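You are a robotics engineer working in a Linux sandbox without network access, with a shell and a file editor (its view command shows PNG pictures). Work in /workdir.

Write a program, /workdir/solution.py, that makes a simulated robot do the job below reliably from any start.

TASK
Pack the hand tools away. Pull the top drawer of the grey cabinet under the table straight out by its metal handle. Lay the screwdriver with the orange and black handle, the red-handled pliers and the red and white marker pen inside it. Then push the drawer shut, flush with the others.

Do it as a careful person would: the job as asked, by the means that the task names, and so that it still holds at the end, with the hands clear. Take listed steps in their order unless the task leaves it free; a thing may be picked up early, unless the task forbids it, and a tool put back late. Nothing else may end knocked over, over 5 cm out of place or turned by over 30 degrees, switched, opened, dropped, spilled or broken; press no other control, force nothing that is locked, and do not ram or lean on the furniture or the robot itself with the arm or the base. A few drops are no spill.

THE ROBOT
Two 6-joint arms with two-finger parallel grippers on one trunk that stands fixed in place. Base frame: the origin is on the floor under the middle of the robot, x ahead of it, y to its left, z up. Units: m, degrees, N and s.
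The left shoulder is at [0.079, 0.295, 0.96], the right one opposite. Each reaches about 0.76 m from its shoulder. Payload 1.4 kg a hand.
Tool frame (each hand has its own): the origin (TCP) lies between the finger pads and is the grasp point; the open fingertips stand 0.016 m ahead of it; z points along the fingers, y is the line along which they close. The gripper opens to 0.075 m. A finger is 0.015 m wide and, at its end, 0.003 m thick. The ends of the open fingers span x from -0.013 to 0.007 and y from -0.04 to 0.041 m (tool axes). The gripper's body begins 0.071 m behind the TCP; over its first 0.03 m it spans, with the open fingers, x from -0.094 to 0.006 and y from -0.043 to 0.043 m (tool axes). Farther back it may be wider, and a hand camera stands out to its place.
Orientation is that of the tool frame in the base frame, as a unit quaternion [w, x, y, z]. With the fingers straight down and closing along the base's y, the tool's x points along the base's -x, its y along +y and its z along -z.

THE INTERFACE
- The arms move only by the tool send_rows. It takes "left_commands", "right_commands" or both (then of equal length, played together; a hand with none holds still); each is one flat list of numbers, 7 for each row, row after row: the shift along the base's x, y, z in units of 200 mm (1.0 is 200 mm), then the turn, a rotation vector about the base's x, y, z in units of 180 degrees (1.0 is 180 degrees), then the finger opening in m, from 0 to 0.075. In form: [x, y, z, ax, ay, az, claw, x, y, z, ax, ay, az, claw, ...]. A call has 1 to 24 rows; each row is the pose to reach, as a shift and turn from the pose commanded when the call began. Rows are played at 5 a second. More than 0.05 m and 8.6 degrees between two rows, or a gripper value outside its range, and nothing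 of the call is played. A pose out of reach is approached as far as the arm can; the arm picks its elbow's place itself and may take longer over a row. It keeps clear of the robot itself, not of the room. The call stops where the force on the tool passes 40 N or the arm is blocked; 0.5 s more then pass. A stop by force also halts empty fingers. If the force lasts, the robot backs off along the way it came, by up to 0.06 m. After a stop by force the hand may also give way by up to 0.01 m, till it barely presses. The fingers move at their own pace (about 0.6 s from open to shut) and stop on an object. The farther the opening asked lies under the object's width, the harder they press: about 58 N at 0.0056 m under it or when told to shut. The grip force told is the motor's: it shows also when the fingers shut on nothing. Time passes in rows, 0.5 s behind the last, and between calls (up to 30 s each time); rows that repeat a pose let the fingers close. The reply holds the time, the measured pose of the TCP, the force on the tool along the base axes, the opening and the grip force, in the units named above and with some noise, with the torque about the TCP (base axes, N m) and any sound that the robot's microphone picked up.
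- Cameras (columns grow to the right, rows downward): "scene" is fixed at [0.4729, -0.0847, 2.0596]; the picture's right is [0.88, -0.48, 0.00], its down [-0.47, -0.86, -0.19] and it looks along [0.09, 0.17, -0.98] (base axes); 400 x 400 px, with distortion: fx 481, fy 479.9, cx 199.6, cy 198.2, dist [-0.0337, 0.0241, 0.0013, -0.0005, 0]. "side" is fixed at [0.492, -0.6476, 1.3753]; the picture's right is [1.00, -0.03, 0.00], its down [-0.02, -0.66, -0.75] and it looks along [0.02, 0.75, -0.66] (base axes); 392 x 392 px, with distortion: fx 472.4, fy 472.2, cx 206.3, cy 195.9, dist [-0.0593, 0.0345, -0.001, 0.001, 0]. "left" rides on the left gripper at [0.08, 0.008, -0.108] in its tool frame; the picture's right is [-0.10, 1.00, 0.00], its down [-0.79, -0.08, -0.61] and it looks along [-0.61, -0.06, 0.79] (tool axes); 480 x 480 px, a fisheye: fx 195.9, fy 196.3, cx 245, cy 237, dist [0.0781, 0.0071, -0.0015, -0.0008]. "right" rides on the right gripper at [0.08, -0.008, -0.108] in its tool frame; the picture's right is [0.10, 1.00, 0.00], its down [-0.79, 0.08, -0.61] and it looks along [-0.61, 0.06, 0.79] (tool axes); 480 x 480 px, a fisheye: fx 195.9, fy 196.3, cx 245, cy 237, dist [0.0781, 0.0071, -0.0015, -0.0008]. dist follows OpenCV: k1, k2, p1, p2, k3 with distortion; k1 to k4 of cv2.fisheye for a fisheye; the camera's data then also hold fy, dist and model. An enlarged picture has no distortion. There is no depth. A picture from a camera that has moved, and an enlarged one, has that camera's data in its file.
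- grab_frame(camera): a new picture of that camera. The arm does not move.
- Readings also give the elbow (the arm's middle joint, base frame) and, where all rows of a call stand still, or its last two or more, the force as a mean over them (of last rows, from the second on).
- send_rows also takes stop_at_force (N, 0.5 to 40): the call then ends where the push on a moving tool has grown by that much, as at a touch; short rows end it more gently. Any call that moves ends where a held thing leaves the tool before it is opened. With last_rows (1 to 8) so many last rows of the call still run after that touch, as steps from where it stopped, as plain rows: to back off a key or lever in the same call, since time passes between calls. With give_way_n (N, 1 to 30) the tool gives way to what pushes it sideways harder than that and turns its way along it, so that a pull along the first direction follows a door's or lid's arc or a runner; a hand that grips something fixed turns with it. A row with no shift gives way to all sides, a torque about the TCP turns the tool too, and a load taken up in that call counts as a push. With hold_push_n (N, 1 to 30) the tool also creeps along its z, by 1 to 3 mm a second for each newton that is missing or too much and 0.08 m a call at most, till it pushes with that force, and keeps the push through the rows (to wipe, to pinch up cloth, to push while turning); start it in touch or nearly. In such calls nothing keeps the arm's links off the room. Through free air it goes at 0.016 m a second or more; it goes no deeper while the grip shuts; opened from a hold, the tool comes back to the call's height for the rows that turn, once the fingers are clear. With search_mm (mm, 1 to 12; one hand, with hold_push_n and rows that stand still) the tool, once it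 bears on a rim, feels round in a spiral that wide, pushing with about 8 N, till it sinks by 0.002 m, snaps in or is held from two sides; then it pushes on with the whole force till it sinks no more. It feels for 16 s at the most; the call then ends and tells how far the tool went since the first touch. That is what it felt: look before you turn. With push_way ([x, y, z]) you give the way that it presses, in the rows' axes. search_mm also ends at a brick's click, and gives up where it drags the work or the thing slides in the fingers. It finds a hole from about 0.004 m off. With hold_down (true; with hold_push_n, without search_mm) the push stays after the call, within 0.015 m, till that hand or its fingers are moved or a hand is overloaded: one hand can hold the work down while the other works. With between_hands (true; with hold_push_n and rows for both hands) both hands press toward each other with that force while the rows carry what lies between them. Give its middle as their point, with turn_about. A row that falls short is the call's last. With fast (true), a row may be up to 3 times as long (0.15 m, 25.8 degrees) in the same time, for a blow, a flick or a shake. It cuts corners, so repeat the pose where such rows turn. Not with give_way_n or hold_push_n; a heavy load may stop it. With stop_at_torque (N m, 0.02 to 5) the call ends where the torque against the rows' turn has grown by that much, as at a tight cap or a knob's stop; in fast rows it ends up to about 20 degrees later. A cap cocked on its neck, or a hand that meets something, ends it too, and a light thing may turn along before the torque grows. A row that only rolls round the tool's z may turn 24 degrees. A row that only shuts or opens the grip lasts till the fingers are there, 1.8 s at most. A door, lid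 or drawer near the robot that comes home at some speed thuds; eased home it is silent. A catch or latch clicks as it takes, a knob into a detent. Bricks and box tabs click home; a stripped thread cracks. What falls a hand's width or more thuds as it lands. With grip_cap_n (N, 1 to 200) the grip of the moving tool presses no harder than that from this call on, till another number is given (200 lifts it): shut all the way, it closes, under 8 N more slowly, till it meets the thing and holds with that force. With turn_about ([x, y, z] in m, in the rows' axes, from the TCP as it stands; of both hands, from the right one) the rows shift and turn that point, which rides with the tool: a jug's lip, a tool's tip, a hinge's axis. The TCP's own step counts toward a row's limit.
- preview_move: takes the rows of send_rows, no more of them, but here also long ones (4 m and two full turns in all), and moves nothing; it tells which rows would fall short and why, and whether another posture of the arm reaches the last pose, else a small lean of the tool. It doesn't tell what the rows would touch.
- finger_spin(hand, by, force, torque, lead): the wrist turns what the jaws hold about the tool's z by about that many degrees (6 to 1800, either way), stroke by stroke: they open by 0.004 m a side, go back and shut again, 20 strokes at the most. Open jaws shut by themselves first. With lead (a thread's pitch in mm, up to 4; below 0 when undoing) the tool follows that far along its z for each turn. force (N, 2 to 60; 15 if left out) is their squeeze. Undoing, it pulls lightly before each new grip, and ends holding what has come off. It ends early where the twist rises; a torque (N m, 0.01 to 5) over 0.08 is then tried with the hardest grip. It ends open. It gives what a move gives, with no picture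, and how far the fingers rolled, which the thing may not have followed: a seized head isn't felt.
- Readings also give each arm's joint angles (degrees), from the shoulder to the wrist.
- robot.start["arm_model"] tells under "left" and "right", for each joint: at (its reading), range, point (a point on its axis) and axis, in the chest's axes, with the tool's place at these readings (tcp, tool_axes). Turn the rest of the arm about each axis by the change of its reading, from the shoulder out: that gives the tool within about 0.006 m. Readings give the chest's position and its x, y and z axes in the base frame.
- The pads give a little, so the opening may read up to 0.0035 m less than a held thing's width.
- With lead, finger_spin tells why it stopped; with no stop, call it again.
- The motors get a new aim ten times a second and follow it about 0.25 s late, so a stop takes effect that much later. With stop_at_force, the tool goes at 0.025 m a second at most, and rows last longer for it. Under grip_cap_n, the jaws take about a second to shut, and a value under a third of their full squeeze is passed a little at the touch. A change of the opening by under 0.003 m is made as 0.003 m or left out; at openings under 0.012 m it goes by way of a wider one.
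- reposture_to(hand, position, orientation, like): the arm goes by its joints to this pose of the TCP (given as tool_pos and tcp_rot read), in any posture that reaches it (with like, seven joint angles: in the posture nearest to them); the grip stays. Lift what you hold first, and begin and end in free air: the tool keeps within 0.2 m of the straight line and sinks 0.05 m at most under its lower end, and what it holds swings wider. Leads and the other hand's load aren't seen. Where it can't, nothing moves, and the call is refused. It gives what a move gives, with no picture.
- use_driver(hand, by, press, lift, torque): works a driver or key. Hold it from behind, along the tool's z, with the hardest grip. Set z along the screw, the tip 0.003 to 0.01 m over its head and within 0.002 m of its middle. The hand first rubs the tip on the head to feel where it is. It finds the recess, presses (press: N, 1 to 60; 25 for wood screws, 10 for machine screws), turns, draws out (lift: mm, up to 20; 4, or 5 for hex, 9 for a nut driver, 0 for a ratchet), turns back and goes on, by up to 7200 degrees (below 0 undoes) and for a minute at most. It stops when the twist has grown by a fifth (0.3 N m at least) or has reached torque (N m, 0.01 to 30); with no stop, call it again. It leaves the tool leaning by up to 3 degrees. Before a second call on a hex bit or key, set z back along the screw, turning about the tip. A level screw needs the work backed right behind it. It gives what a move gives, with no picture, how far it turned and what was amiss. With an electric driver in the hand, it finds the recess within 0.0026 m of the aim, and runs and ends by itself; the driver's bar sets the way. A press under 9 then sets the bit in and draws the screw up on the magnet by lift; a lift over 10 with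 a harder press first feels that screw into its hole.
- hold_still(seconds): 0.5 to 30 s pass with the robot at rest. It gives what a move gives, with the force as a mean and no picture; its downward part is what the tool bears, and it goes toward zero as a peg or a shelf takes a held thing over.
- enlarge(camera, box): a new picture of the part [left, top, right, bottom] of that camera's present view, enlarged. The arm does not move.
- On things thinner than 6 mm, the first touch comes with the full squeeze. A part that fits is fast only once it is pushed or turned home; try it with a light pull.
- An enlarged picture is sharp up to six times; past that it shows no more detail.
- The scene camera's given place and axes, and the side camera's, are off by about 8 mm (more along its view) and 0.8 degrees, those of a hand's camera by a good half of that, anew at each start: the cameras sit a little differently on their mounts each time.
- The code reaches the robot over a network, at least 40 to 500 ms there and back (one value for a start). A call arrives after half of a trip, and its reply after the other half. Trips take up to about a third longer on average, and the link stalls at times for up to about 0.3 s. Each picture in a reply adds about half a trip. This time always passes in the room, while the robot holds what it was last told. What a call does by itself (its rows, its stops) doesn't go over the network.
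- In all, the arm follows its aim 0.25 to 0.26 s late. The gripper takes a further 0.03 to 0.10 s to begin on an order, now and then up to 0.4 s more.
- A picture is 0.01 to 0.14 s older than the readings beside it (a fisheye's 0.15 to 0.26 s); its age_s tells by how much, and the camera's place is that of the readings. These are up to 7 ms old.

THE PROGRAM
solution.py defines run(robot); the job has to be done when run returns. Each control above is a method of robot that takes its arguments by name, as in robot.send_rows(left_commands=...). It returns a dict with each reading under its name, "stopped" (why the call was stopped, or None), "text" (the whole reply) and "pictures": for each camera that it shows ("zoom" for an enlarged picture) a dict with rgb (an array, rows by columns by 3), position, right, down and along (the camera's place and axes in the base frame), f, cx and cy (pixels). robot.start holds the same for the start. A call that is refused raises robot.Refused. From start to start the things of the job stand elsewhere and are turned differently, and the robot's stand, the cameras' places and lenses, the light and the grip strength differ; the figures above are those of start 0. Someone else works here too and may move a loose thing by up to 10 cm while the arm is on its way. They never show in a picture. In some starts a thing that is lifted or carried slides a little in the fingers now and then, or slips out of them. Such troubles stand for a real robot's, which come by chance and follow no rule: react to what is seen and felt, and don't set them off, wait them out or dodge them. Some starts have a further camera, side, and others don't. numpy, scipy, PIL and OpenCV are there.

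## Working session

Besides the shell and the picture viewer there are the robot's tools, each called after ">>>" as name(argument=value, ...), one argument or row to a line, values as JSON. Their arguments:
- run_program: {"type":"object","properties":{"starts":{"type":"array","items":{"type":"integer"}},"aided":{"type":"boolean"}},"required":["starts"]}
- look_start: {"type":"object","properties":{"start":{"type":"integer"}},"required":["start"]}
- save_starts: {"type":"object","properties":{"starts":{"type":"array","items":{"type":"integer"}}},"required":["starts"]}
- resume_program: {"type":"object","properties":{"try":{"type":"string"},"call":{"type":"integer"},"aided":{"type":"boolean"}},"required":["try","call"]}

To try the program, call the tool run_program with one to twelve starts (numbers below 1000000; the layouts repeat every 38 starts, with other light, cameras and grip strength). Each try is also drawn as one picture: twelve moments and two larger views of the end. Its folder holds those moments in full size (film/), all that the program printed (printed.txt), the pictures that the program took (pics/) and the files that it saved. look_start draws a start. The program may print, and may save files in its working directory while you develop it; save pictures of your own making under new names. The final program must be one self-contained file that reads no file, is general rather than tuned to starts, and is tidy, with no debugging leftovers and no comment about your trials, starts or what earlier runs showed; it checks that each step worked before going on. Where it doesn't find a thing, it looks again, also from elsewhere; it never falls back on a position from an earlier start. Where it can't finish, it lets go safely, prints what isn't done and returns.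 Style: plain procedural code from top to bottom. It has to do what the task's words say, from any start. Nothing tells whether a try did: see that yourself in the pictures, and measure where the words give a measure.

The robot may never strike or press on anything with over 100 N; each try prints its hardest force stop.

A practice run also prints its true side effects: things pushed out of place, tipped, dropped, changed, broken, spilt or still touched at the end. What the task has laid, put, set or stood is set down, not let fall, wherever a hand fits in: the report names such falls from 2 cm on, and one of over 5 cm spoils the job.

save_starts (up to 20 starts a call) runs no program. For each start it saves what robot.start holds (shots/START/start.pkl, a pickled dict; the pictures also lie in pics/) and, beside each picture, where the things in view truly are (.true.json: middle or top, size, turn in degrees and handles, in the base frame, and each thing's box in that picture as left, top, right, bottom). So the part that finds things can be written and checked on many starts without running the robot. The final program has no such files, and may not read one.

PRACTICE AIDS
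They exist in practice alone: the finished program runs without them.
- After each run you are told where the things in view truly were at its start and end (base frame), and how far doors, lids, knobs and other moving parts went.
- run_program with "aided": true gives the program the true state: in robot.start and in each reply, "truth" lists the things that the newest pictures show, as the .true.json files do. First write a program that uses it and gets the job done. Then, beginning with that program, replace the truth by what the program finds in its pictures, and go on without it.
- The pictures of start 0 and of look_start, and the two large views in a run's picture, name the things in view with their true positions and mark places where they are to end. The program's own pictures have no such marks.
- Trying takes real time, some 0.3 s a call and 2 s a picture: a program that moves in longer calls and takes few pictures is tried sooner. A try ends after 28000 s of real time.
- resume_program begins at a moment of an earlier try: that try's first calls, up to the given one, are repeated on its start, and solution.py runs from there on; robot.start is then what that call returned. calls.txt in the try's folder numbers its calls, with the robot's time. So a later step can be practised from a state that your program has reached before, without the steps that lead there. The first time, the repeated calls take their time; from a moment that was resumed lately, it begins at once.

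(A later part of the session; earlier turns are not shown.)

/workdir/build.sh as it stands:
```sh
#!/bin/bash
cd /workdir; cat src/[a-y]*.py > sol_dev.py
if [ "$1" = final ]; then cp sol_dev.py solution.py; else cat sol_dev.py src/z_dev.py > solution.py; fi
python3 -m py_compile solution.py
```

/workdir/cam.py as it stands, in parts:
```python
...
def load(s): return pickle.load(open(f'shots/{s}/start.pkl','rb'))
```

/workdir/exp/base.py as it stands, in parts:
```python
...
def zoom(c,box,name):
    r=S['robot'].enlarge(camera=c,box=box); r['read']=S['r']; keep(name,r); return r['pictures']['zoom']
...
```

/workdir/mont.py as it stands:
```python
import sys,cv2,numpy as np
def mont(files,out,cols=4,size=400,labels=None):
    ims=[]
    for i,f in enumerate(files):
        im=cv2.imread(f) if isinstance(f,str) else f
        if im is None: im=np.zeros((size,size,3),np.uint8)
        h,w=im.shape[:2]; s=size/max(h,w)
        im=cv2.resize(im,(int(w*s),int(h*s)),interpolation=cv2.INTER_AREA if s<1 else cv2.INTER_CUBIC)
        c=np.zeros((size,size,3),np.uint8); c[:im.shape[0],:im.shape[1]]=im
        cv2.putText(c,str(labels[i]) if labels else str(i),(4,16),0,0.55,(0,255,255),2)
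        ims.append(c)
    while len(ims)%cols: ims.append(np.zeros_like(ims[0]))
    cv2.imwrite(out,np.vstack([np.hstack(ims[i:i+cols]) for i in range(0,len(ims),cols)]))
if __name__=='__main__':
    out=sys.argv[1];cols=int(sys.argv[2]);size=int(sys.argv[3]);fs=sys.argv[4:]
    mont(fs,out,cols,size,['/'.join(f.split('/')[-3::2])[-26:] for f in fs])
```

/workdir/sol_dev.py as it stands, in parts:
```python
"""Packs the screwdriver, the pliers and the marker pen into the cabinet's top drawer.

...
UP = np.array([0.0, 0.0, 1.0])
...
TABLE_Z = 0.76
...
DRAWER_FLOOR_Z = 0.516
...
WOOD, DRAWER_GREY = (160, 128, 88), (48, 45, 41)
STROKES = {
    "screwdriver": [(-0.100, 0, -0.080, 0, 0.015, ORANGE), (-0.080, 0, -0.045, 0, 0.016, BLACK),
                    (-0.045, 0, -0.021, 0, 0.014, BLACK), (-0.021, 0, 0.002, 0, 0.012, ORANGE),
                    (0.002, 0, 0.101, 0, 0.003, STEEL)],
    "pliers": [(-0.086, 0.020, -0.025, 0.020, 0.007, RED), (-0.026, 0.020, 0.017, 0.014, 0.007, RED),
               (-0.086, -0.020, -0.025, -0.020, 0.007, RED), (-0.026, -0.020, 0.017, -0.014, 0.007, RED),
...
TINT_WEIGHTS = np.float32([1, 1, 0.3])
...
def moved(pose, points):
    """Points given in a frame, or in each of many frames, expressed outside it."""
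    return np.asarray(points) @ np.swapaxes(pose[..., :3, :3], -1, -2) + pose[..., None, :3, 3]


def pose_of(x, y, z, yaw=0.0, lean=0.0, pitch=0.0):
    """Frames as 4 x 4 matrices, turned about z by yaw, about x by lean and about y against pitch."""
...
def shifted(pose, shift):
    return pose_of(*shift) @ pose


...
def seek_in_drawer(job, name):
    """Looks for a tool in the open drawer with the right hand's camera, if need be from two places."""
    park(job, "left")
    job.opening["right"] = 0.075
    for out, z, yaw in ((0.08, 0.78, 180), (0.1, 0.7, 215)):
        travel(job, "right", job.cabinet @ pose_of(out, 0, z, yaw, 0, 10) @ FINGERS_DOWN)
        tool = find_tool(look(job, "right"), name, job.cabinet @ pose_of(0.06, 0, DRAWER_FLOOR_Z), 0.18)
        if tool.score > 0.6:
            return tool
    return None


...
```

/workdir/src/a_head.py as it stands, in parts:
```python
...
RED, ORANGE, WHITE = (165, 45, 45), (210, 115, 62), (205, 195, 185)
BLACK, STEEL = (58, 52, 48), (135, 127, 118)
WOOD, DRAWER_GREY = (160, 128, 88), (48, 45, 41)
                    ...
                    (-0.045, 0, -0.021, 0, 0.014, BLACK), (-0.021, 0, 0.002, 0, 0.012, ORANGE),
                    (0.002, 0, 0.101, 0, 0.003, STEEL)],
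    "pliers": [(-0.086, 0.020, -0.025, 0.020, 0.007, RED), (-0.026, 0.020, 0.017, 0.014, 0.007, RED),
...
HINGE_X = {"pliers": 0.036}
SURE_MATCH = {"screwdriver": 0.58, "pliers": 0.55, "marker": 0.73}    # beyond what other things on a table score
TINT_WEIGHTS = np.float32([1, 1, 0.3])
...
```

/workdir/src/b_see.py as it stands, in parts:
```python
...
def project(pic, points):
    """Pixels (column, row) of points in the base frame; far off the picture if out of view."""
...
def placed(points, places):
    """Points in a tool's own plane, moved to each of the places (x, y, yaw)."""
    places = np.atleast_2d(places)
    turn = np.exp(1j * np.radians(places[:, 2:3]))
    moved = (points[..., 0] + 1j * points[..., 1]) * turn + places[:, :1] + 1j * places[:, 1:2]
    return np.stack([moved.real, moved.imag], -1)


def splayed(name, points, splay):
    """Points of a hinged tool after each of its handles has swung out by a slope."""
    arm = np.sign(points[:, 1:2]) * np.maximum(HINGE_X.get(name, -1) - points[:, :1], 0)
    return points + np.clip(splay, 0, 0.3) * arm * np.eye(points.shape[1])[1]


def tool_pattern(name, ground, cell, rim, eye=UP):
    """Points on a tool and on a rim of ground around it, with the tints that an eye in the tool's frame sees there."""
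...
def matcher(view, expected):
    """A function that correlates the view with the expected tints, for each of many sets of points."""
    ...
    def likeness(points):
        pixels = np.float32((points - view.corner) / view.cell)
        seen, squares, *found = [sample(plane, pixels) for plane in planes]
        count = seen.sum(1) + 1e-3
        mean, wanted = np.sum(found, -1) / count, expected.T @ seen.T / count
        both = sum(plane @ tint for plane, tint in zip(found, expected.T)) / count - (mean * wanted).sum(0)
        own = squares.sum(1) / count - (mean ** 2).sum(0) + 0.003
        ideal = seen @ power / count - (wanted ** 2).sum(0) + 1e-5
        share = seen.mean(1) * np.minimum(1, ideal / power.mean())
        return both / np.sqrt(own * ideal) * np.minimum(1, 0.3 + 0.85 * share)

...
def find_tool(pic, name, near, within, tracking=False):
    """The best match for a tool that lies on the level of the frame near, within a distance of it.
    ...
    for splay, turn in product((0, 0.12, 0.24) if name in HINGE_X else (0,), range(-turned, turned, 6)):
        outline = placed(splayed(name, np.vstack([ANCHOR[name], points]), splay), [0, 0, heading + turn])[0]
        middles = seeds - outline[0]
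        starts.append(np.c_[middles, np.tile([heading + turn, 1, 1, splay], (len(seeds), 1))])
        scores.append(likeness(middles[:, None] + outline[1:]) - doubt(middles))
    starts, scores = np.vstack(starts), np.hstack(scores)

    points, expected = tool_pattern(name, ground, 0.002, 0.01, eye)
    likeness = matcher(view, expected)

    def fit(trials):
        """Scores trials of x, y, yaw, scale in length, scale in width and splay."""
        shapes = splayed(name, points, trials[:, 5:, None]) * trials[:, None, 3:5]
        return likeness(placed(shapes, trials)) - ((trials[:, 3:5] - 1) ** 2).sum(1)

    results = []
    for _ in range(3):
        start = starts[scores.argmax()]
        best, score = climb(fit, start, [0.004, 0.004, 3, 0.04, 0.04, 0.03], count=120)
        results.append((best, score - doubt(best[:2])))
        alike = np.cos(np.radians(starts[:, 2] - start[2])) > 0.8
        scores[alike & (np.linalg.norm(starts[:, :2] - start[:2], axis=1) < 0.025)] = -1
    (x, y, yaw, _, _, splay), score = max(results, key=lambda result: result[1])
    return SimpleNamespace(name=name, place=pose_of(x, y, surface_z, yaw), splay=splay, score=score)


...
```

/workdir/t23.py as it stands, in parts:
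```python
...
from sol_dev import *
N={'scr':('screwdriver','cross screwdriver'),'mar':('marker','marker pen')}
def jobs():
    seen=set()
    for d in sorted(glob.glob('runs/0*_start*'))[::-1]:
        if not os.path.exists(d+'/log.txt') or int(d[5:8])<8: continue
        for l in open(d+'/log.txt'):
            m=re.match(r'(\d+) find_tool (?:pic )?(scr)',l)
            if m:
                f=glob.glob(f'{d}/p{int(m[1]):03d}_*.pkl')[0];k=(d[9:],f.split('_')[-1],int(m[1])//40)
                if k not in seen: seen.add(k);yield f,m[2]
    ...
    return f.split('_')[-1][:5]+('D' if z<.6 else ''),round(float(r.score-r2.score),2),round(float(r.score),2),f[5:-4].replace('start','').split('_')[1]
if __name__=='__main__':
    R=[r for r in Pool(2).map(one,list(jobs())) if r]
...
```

```bash
cd /workdir && python3 - <<'E'
s=open('src/b_see.py').read()
s=s.replace('''    likeness = matcher(view, expected)

    def fit(trials):
        """Scores trials of x, y, yaw, scale in length, scale in width and splay."""
        shapes = splayed(name, points, trials[:, 5:, None]) * trials[:, None, 3:5]
        return likeness(placed(shapes, trials)) - ((trials[:, 3:5] - 1) ** 2).sum(1)
''','''    front = points[:, 0] > 0.014
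    parts = [front | ~front] + ([] if tracking else [front, ~front])    # each half on its own tells the way round
    matchers = [matcher(view, expected[part]) for part in parts]

    def fit(trials):
        """Scores trials of x, y, yaw, scale in length, scale in width and splay."""
        shapes = placed(splayed(name, points, trials[:, 5:, None]) * trials[:, None, 3:5], trials)
        matches = [match(shapes[:, part]) for match, part in zip(matchers, parts)]
        return np.mean(matches, axis=0) - ((trials[:, 3:5] - 1) ** 2).sum(1)
''').replace("    for _ in range(3):\n        start = starts","    for _ in range(4):\n        start = starts")
s=s.replace("    (x, y, yaw, _, _, splay), score = max(results","    global RES; RES = results #DBG\n    (x, y, yaw, _, _, splay), score = max(results")
open('src/b_see.py','w').write(s)
E
./build.sh; cat > t24.py <<'E'
"""untracked searches in logged views: best score, margin to best wrong candidate, and false score with the tool masked"""
import sys,pickle,glob,re,os,time
from multiprocessing import Pool
import sol_dev as S
from sol_dev import *
N={'scr':('screwdriver','cross screwdriver'),'pli':('pliers','pliers'),'mar':('marker','marker pen')}
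def jobs():
    seen=set()
    for d in sorted(glob.glob(sys.argv[1]))[::-1]:
        if not os.path.exists(d+'/log.txt') or int(d[5:8])<8: continue
        for l in open(d+'/log.txt'):
            m=re.match(r'(\d+) find_tool (?:pic )?(scr|pli|mar)',l)
            if m:
                f=glob.glob(f'{d}/p{int(m[1]):03d}_*.pkl')[0];k=(d[9:],f.split('_')[-1],m[2])
                if k not in seen and ('scene' in f or 'D ERR' in l): seen.add(k);yield f,m[2]
def one(a):
    cv2.setNumThreads(1)
    f,k=a;d=pickle.load(open(f,'rb'));pic=dict(d['pic']);n,tn=N[k];t=d['truth'].get(tn)
    if not t or t['centre'][2]<.4: return None
    z=TABLE_Z if t['centre'][2]>.6 else DRAWER_FLOOR_Z
    if (z<.6)==('scene' in f): return None
    P=pose_of(*t['centre'][:2],z,t['yaw']);cab=shifted(d['cabinet'],-d['cabinet'][2,3]*UP)
    args=(cab@pose_of(-.25,-.2,z),.55) if z>.6 else (cab@pose_of(.06,0,z),.18)
    t0=time.time();r=find_tool(pic,n,*args);t0=time.time()-t0
    ok=lambda b:np.hypot(*(b[:2]-P[:2,3]))<.06 and np.cos(np.radians(b[2]-t['yaw']))>.95
    good=max([s for b,s in S.RES if ok(b)]+[0]);bad=max([s for b,s in S.RES if not ok(b)]+[0])
    sh=pic.get('shown',np.ones(pic['rgb'].shape[:2],np.uint8)).copy();w=.05 if k=='pli' else .025
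    px=project(pic,moved(r.place,[(x,y,.01) for x in np.linspace(-.11,.11,9) for y in(-w,w)]));cv2.fillConvexPoly(sh,cv2.convexHull(np.int32(px[px[:,0]>-999])),0);pic['shown']=sh
    fr=find_tool(pic,n,*args)
    return k+('D' if z<.6 else ''),round(float(good),2),round(float(good-bad),2),round(float(fr.score),2),f[5:-4].replace('start','').split('_')[1],t0
if __name__=='__main__':
    R=[r for r in Pool(2).map(one,list(jobs())) if r]
    for c in sorted({r[0] for r in R}):
        Q=[r for r in R if r[0]==c];print(c,len(Q),round(np.mean([r[5] for r in Q]),1),'s\n  true',sorted((r[1],r[4]) for r in Q)[:4],np.median([r[1] for r in Q]),'\n  margin',sorted((r[2],r[4]) for r in Q)[:4],'\n  false',sorted((r[3],r[4]) for r in Q)[-3:])
E
time OMP_NUM_THREADS=1 python3 t24.py 'runs/0*_start*'
```

```text
mar 14 1.4 s
  true [(0.76, '4/p103'), (0.77, '14/p234'), (0.78, '37/p094'), (0.8, '31/p102')] 0.815 
  margin [(0.28, '15/p129'), (0.28, '4/p103'), (0.29, '31/p102'), (0.29, '37/p094')] 
  false [(0.43, '5/p103'), (0.44, '6/p092'), (0.5, '15/p129')]
marD 10 1.3 s
  true [(0.64, '31/p141'), (0.66, '29/p182'), (0.71, '4/p167'), (0.74, '14/p277')] 0.77 
  margin [(0.1, '31/p141'), (0.11, '29/p182'), (0.17, '14/p277'), (0.19, '5/p178')] 
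  false [(0.57, '31/p141'), (0.58, '29/p182'), (0.58, '5/p178')]
pli 14 4.3 s
  true [(0.7, '22/p064'), (0.71, '37/p055'), (0.72, '31/p061'), (0.73, '6/p003')] 0.755 
  margin [(0.18, '4/p064'), (0.19, '9/p063'), (0.22, '22/p064'), (0.22, '26/p061')] 
  false [(0.25, '8/p052'), (0.31, '6/p003'), (0.35, '9/p063')]
pliD 10 3.9 s
  true [(0.69, '14/p232'), (0.71, '3/p137'), (0.72, '0/p097'), (0.72, '26/p131')] 0.725 
  margin [(0.13, '14/p232'), (0.16, '31/p100'), (0.17, '15/p127'), (0.18, '26/p131')] 
  false [(0.2, '5/p101'), (0.22, '14/p232'), (0.22, '31/p100')]
scr 14 2.0 s
  true [(0.55, '3/p018'), (0.58, '0/p018'), (0.58, '29/p024'), (0.6, '6/p018')] 0.61 
  margin [(0.09, '0/p018'), (0.09, '3/p018'), (0.1, '29/p024'), (0.11, '6/p018')] 
  false [(0.35, '29/p024'), (0.36, '15/p018'), (0.36, '8/p018')]
scrD 10 1.8 s
  true [(0.58, '14/p132'), (0.61, '26/p059'), (0.63, '29/p063'), (0.63, '3/p058')] 0.63 
  margin [(0.1, '14/p132'), (0.13, '26/p059'), (0.15, '15/p056'), (0.16, '4/p062')] 
  false [(0.27, '4/p062'), (0.29, '9/p061'), (0.31, '14/p132')]
real	3m0.112s
user	5m46.074s
sys	0m3.238s
```

```bash
cd /workdir && grep -n -B3 -A6 'enlarge' runs/010_start*/solution.py | cut -d- -f3- | head -24; ls runs/007*/pics/*zoom.png runs/010*/pics/*zoom.png 2>/dev/null | head -8; cat $(ls runs/007*/pics/*zoom.json | head -1) | tr -d ' \n' | cut -c1-500; python3 - <<'E'
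import glob,cv2
from mont import mont
F=sorted(glob.glob('runs/00[67]*/pics/*zoom.png'))[2::4][:3]
print([cv2.imread(f).shape for f in F])
mont([cv2.imread(f) for f in F]+[cv2.imread(sorted(glob.glob('runs/011_start3/pics/*scene.png'))[2])],'v/a.png',4,400,F+['scene'])
E
```

```text
def close_up(job, hand):
    cam = 'side' if 'side' in job.robot.start['pictures'] else 'scene'
    u, v = project(job.robot.start['pictures'][cam], tcp_of(job, hand)); h = 40
h), int(u+h), int(v+h)])['pictures']['zoom']
    _pk.dump(dict(pic=z), open(f'p{_D.n:03d}_zoom.pkl', 'wb'))
def press(job, hand):
    for _ in range(5):
        before = tcp_of(job, hand)[2]
        nudge(job, hand, -0.004 * UP)
        if before - tcp_of(job, hand)[2] < 0.0012: break

def close_up(job, hand):
    cam = 'side' if 'side' in job.robot.start['pictures'] else 'scene'
    u, v = project(job.robot.start['pictures'][cam], tcp_of(job, hand)); h = 40
h), int(u+h), int(v+h)])['pictures']['zoom']
    _pk.dump(dict(pic=z), open(f'p{_D.n:03d}_zoom.pkl', 'wb'))
def press(job, hand):
    for _ in range(5):
        before = tcp_of(job, hand)[2]
        nudge(job, hand, -0.004 * UP)
        if before - tcp_of(job, hand)[2] < 0.0012: break

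def close_up(job, hand):
    cam = 'side' if 'side' in job.robot.start['pictures'] else 'scene'
runs/010_start15/pics/039_zoom.png
runs/010_start5/pics/042_zoom.png
runs/010_start6/pics/040_zoom.png
[(400, 400, 3), (400, 400, 3), (392, 392, 3)]ls: cannot access 'runs/007*/pics/*zoom.json': No such file or directory
```

View /workdir/v/a.png

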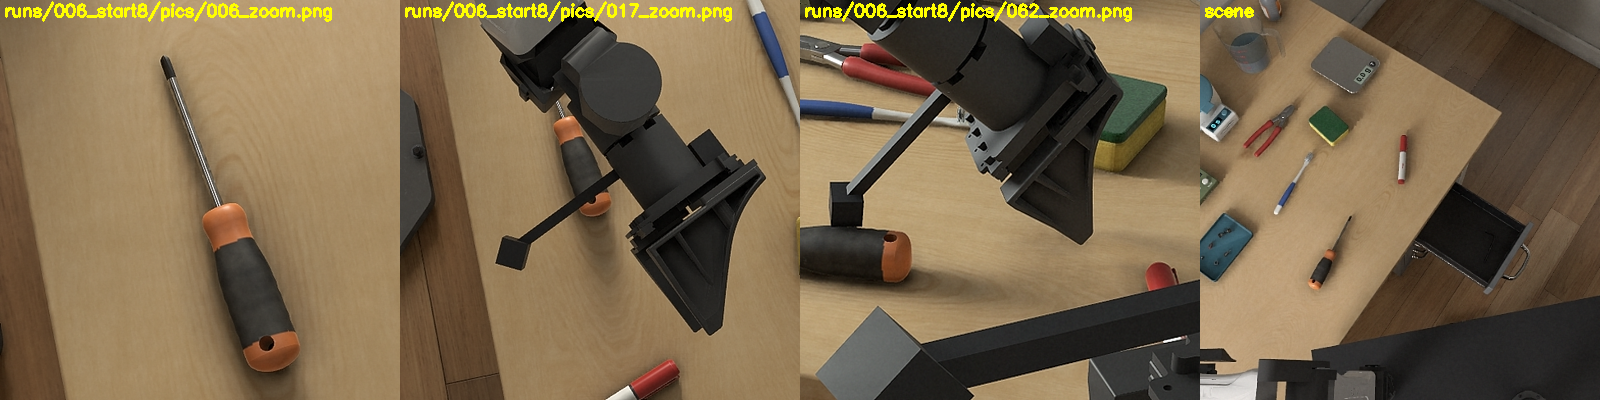

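```bash
cd /workdir && python3 - <<'E'
s=open('src/a_head.py').read()
s=s.replace("(0.002, 0, 0.101, 0, 0.003, STEEL)]","(0.002, 0, 0.089, 0, 0.003, CHROME), (0.089, 0, 0.101, 0, 0.003, BLACK)]")
s=s.replace("BLACK, STEEL = (58, 52, 48), (135, 127, 118)","BLACK, CHROME, STEEL = (58, 52, 48), (95, 84, 70), (135, 127, 118)")
open('src/a_head.py','w').write(s)
E
./build.sh; sed -i "s/(scr|pli|mar)',l)/('+(sys.argv[2] if len(sys.argv)>2 else 'scr|pli|mar')+')',l)/" t24.py; time OMP_NUM_THREADS=1 python3 t24.py 'runs/0*_start*' scr
```

```text
scr 14 2.1 s
  true [(0.55, '37/p018'), (0.56, '5/p019'), (0.57, '14/p018'), (0.59, '0/p018')] 0.61 
  margin [(0.11, '5/p019'), (0.13, '0/p018'), (0.13, '31/p018'), (0.13, '37/p018')] 
  false [(0.35, '26/p018'), (0.35, '29/p024'), (0.37, '15/p018')]
scrD 10 1.9 s
  true [(0.6, '14/p132'), (0.61, '26/p059'), (0.62, '4/p062'), (0.64, '3/p058')] 0.645 
  margin [(0.11, '14/p132'), (0.12, '26/p059'), (0.15, '15/p056'), (0.17, '4/p062')] 
  false [(0.26, '3/p058'), (0.26, '9/p061'), (0.3, '14/p132')]
real	0m50.301s
user	1m34.366s
sys	0m1.285s
```

```bash
cd /workdir && python3 -c "
from sol_dev import *
for n in STROKES:
  for g in (WOOD,DRAWER_GREY):
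    p,e=tool_pattern(n,g,.002,.01);f=p[:,0]>.014
    print(n,[round(float((((e[m]-e[m].mean(0))*TINT_WEIGHTS)**2).sum(1).mean()),3) for m in (f|~f,f,~f)])
"; sed -i 's/(mean \*\* 2).sum(0) + 0.003/(mean ** 2).sum(0) + 0.04 * power.mean()/' src/b_see.py; ./build.sh;  time OMP_NUM_THREADS=1 python3 t24.py 'runs/0*_start*'
```

```text
screwdriver [0.051, 0.011, 0.067]
screwdriver [0.063, 0.005, 0.082]
pliers [0.223, 0.04, 0.257]
pliers [0.243, 0.036, 0.288]
marker [0.187, 0.259, 0.08]
marker [0.205, 0.288, 0.091]
mar 14 1.2 s
  true [(0.74, '4/p103'), (0.75, '14/p234'), (0.76, '37/p094'), (0.78, '31/p102')] 0.795 
  margin [(0.27, '4/p103'), (0.28, '15/p129'), (0.29, '31/p102'), (0.29, '37/p094')] 
  false [(0.42, '5/p103'), (0.42, '6/p092'), (0.48, '15/p129')]
marD 10 1.1 s
  true [(0.63, '31/p141'), (0.64, '29/p182'), (0.7, '4/p167'), (0.72, '14/p277')] 0.755 
  margin [(0.1, '31/p141'), (0.11, '29/p182'), (0.17, '14/p277'), (0.19, '5/p178')] 
  false [(0.55, '31/p141'), (0.56, '5/p178'), (0.57, '29/p182')]
pli 14 3.6 s
  true [(0.69, '22/p064'), (0.69, '37/p055'), (0.7, '31/p061'), (0.71, '6/p003')] 0.735 
  margin [(0.18, '4/p064'), (0.19, '9/p063'), (0.21, '26/p061'), (0.21, '37/p055')] 
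  false [(0.26, '8/p052'), (0.31, '6/p003'), (0.34, '9/p063')]
pliD 10 3.8 s
  true [(0.68, '14/p232'), (0.7, '3/p137'), (0.71, '0/p097'), (0.71, '26/p131')] 0.71 
  margin [(0.13, '14/p232'), (0.15, '31/p100'), (0.16, '15/p127'), (0.17, '26/p131')] 
  false [(0.21, '9/p137'), (0.22, '31/p100'), (0.23, '14/p232')]
scr 14 1.7 s
  true [(0.58, '37/p018'), (0.58, '5/p019'), (0.6, '14/p018'), (0.6, '22/p024')] 0.645 
  margin [(0.12, '5/p019'), (0.15, '0/p018'), (0.15, '3/p018'), (0.16, '22/p024')] 
  false [(0.35, '29/p024'), (0.36, '26/p018'), (0.38, '15/p018')]
scrD 10 1.7 s
  true [(0.61, '14/p132'), (0.62, '26/p059'), (0.63, '4/p062'), (0.65, '3/p058')] 0.655 
  margin [(0.11, '14/p132'), (0.12, '26/p059'), (0.17, '15/p056'), (0.17, '4/p062')] 
  false [(0.27, '3/p058'), (0.27, '9/p061'), (0.3, '14/p132')]
real	2m39.107s
user	5m9.628s
sys	0m3.298s
```

```bash
cd /workdir && python3 - <<'E'
s=open('src/a_head.py').read()
s=s.replace('''{"screwdriver": 0.58, "pliers": 0.55, "marker": 0.73}    # beyond what other things on a table score''','''{"screwdriver": 0.5, "pliers": 0.5, "marker": 0.6}    # beyond what other things score''')
open('src/a_head.py','w').write(s)
s=open('src/f_job.py').read()
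s=s.replace("if tool.score > 0.6:","if tool.score > SURE_MATCH[name]:")
open('src/f_job.py','w').write(s)
s=open('build.sh').read()
s=s.replace("cp sol_dev.py solution.py","grep -v '#DBG' sol_dev.py > solution.py")
open('build.sh','w').write(s)
E
./build.sh; export OMP_NUM_THREADS=1; (python3 -W ignore mock.py 0 2 > /tmp/m0 & python3 -W ignore mock.py 1 2 > /tmp/m1; wait); sort -n /tmp/m0 /tmp/m1 | sed 's/  */ /g' | cut -c1-170
```

```text
0 in l0(8,-4,-165) l5(6,5,15) l3> l1(6,0,-165) 
1 in l0(8,-4,180) l4(12,4,-165) l1(6,-1,-0) 
2 in l0(8,-4,180) l4(12,5,180) l1(4,0,180) 
3 in l0(8,-4,-165) l6> l1(8,4,-0) l1(6,-1,-165) 
4 in l0(8,-4,-165) l4(12,5,180) r6> r1(4,-1,15) JUMP 16 run/pack_tool/ld/lay_down/carry/follow
5 in l0(8,-4,180) l2(12,4,-0) l2(6,-1,-0) SELF 0.0 b27 run/pack_tool/pick_up/set_fingers/reach 
6 in l0> r1(6,-3,-150) l4> r2(6,5,180) r2(12,-4,30) 
7 in l0(8,-4,180) l2(10,4,-0) l0(6,-1,-0) 
8 in l0(8,-4,-165) l2(12,4,180) r2(4,-0,180) 
9 in l1(8,-3,-165) l5> r1(6,2,-165) l0> r2(14,-5,-165) 
10 in r1(8,4,165) l3> r2(8,-2,-0) l0> r2(16,5,-15) 
11 in l1(8,-3,-165) l3> r1(6,2,-165) l2> r2(14,-5,-165) 
12 in l1(8,-3,-165) l3(12,5,180) r1(4,1,180) 
13 in l0(8,-4,-165) l2(12,4,-0) l1(4,-2,15) 
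14 in l0> r1(6,-3,-150) l3> r2(6,5,180) r2(18,0,-105) 
15 in l0> r1(6,-3,-150) l5> r2(6,5,180) l1> r1(18,0,75) 
16 in l0(8,-3,180) l3(6,4,-0) l1(14,1,15) 
17 in l2(12,-2,-0) l4(14,5,15) l1> r1(4,2,-165) SELF -0.001 b19 run/pack_tool/pick_up/nudge/reach 
18 in l0(8,-4,-165) l3(14,5,15) l3> l1(4,-2,15) JUMP 17 run/pack_tool/ld/lay_down/carry/follow
19 in l0(8,-4,180) l3(6,1,-15) l2(14,4,-15) 
20 in l0(8,-4,180) l2(12,4,15) l1(14,0,-165) 
21 in l0(8,-4,-165) l3(8,4,180) l1(4,-2,-165) 
22 in l0(8,4,180) l1(6,-3,-0) l1(14,-1,165) SELF 0.004 b19 run/pack_tool/seek_on_table/views_of_table/park/travel/follow 
23 in l0(8,-3,180) l2(12,4,15) l3> r2(16,1,15) 
24 in l0(8,-4,-165) l4(12,5,15) l3(4,-2,-165) 
25 in l0(8,-4,180) l4(12,5,180) l1(10,0,180) 
26 in l0(8,-4,-165) l4> r1(6,3,180) l4> l1(4,-1,180) 
27 in l0(8,-4,180) l2(12,4,180) l2(4,1,-15) 
28 in l0(8,-3,180) l3(12,5,180) l2(4,2,165) 
29 in l0(8,-4,180) l4(12,5,15) l4> l0(16,1,15) 
30 in l0(8,-4,180) l3> l1(8,3,180) l2> l1(4,-1,180) 
31 in l2(8,-4,180) l2(6,4,180) l1(6,-1,-0) SELF 0.0 b9 run/pack_tool/pick_up/feel_down/nudge/reach 
32 in l0(8,-4,-165) l2(6,4,180) l2(4,0,180) 
33 in l0(8,-4,180) l3(6,4,-0) l1(14,1,-165) 
34 in l0(8,-4,180) l2(12,4,180) l1(6,0,-0) 
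35 in l1(8,-3,-165) l2(6,4,180) r1(16,-5,15) 
36 in l0(8,-4,180) l1(6,2,-0) l2(14,5,-15) 
37 in l0(8,4,180) l1(6,-3,-0) l2(14,0,165) 
```

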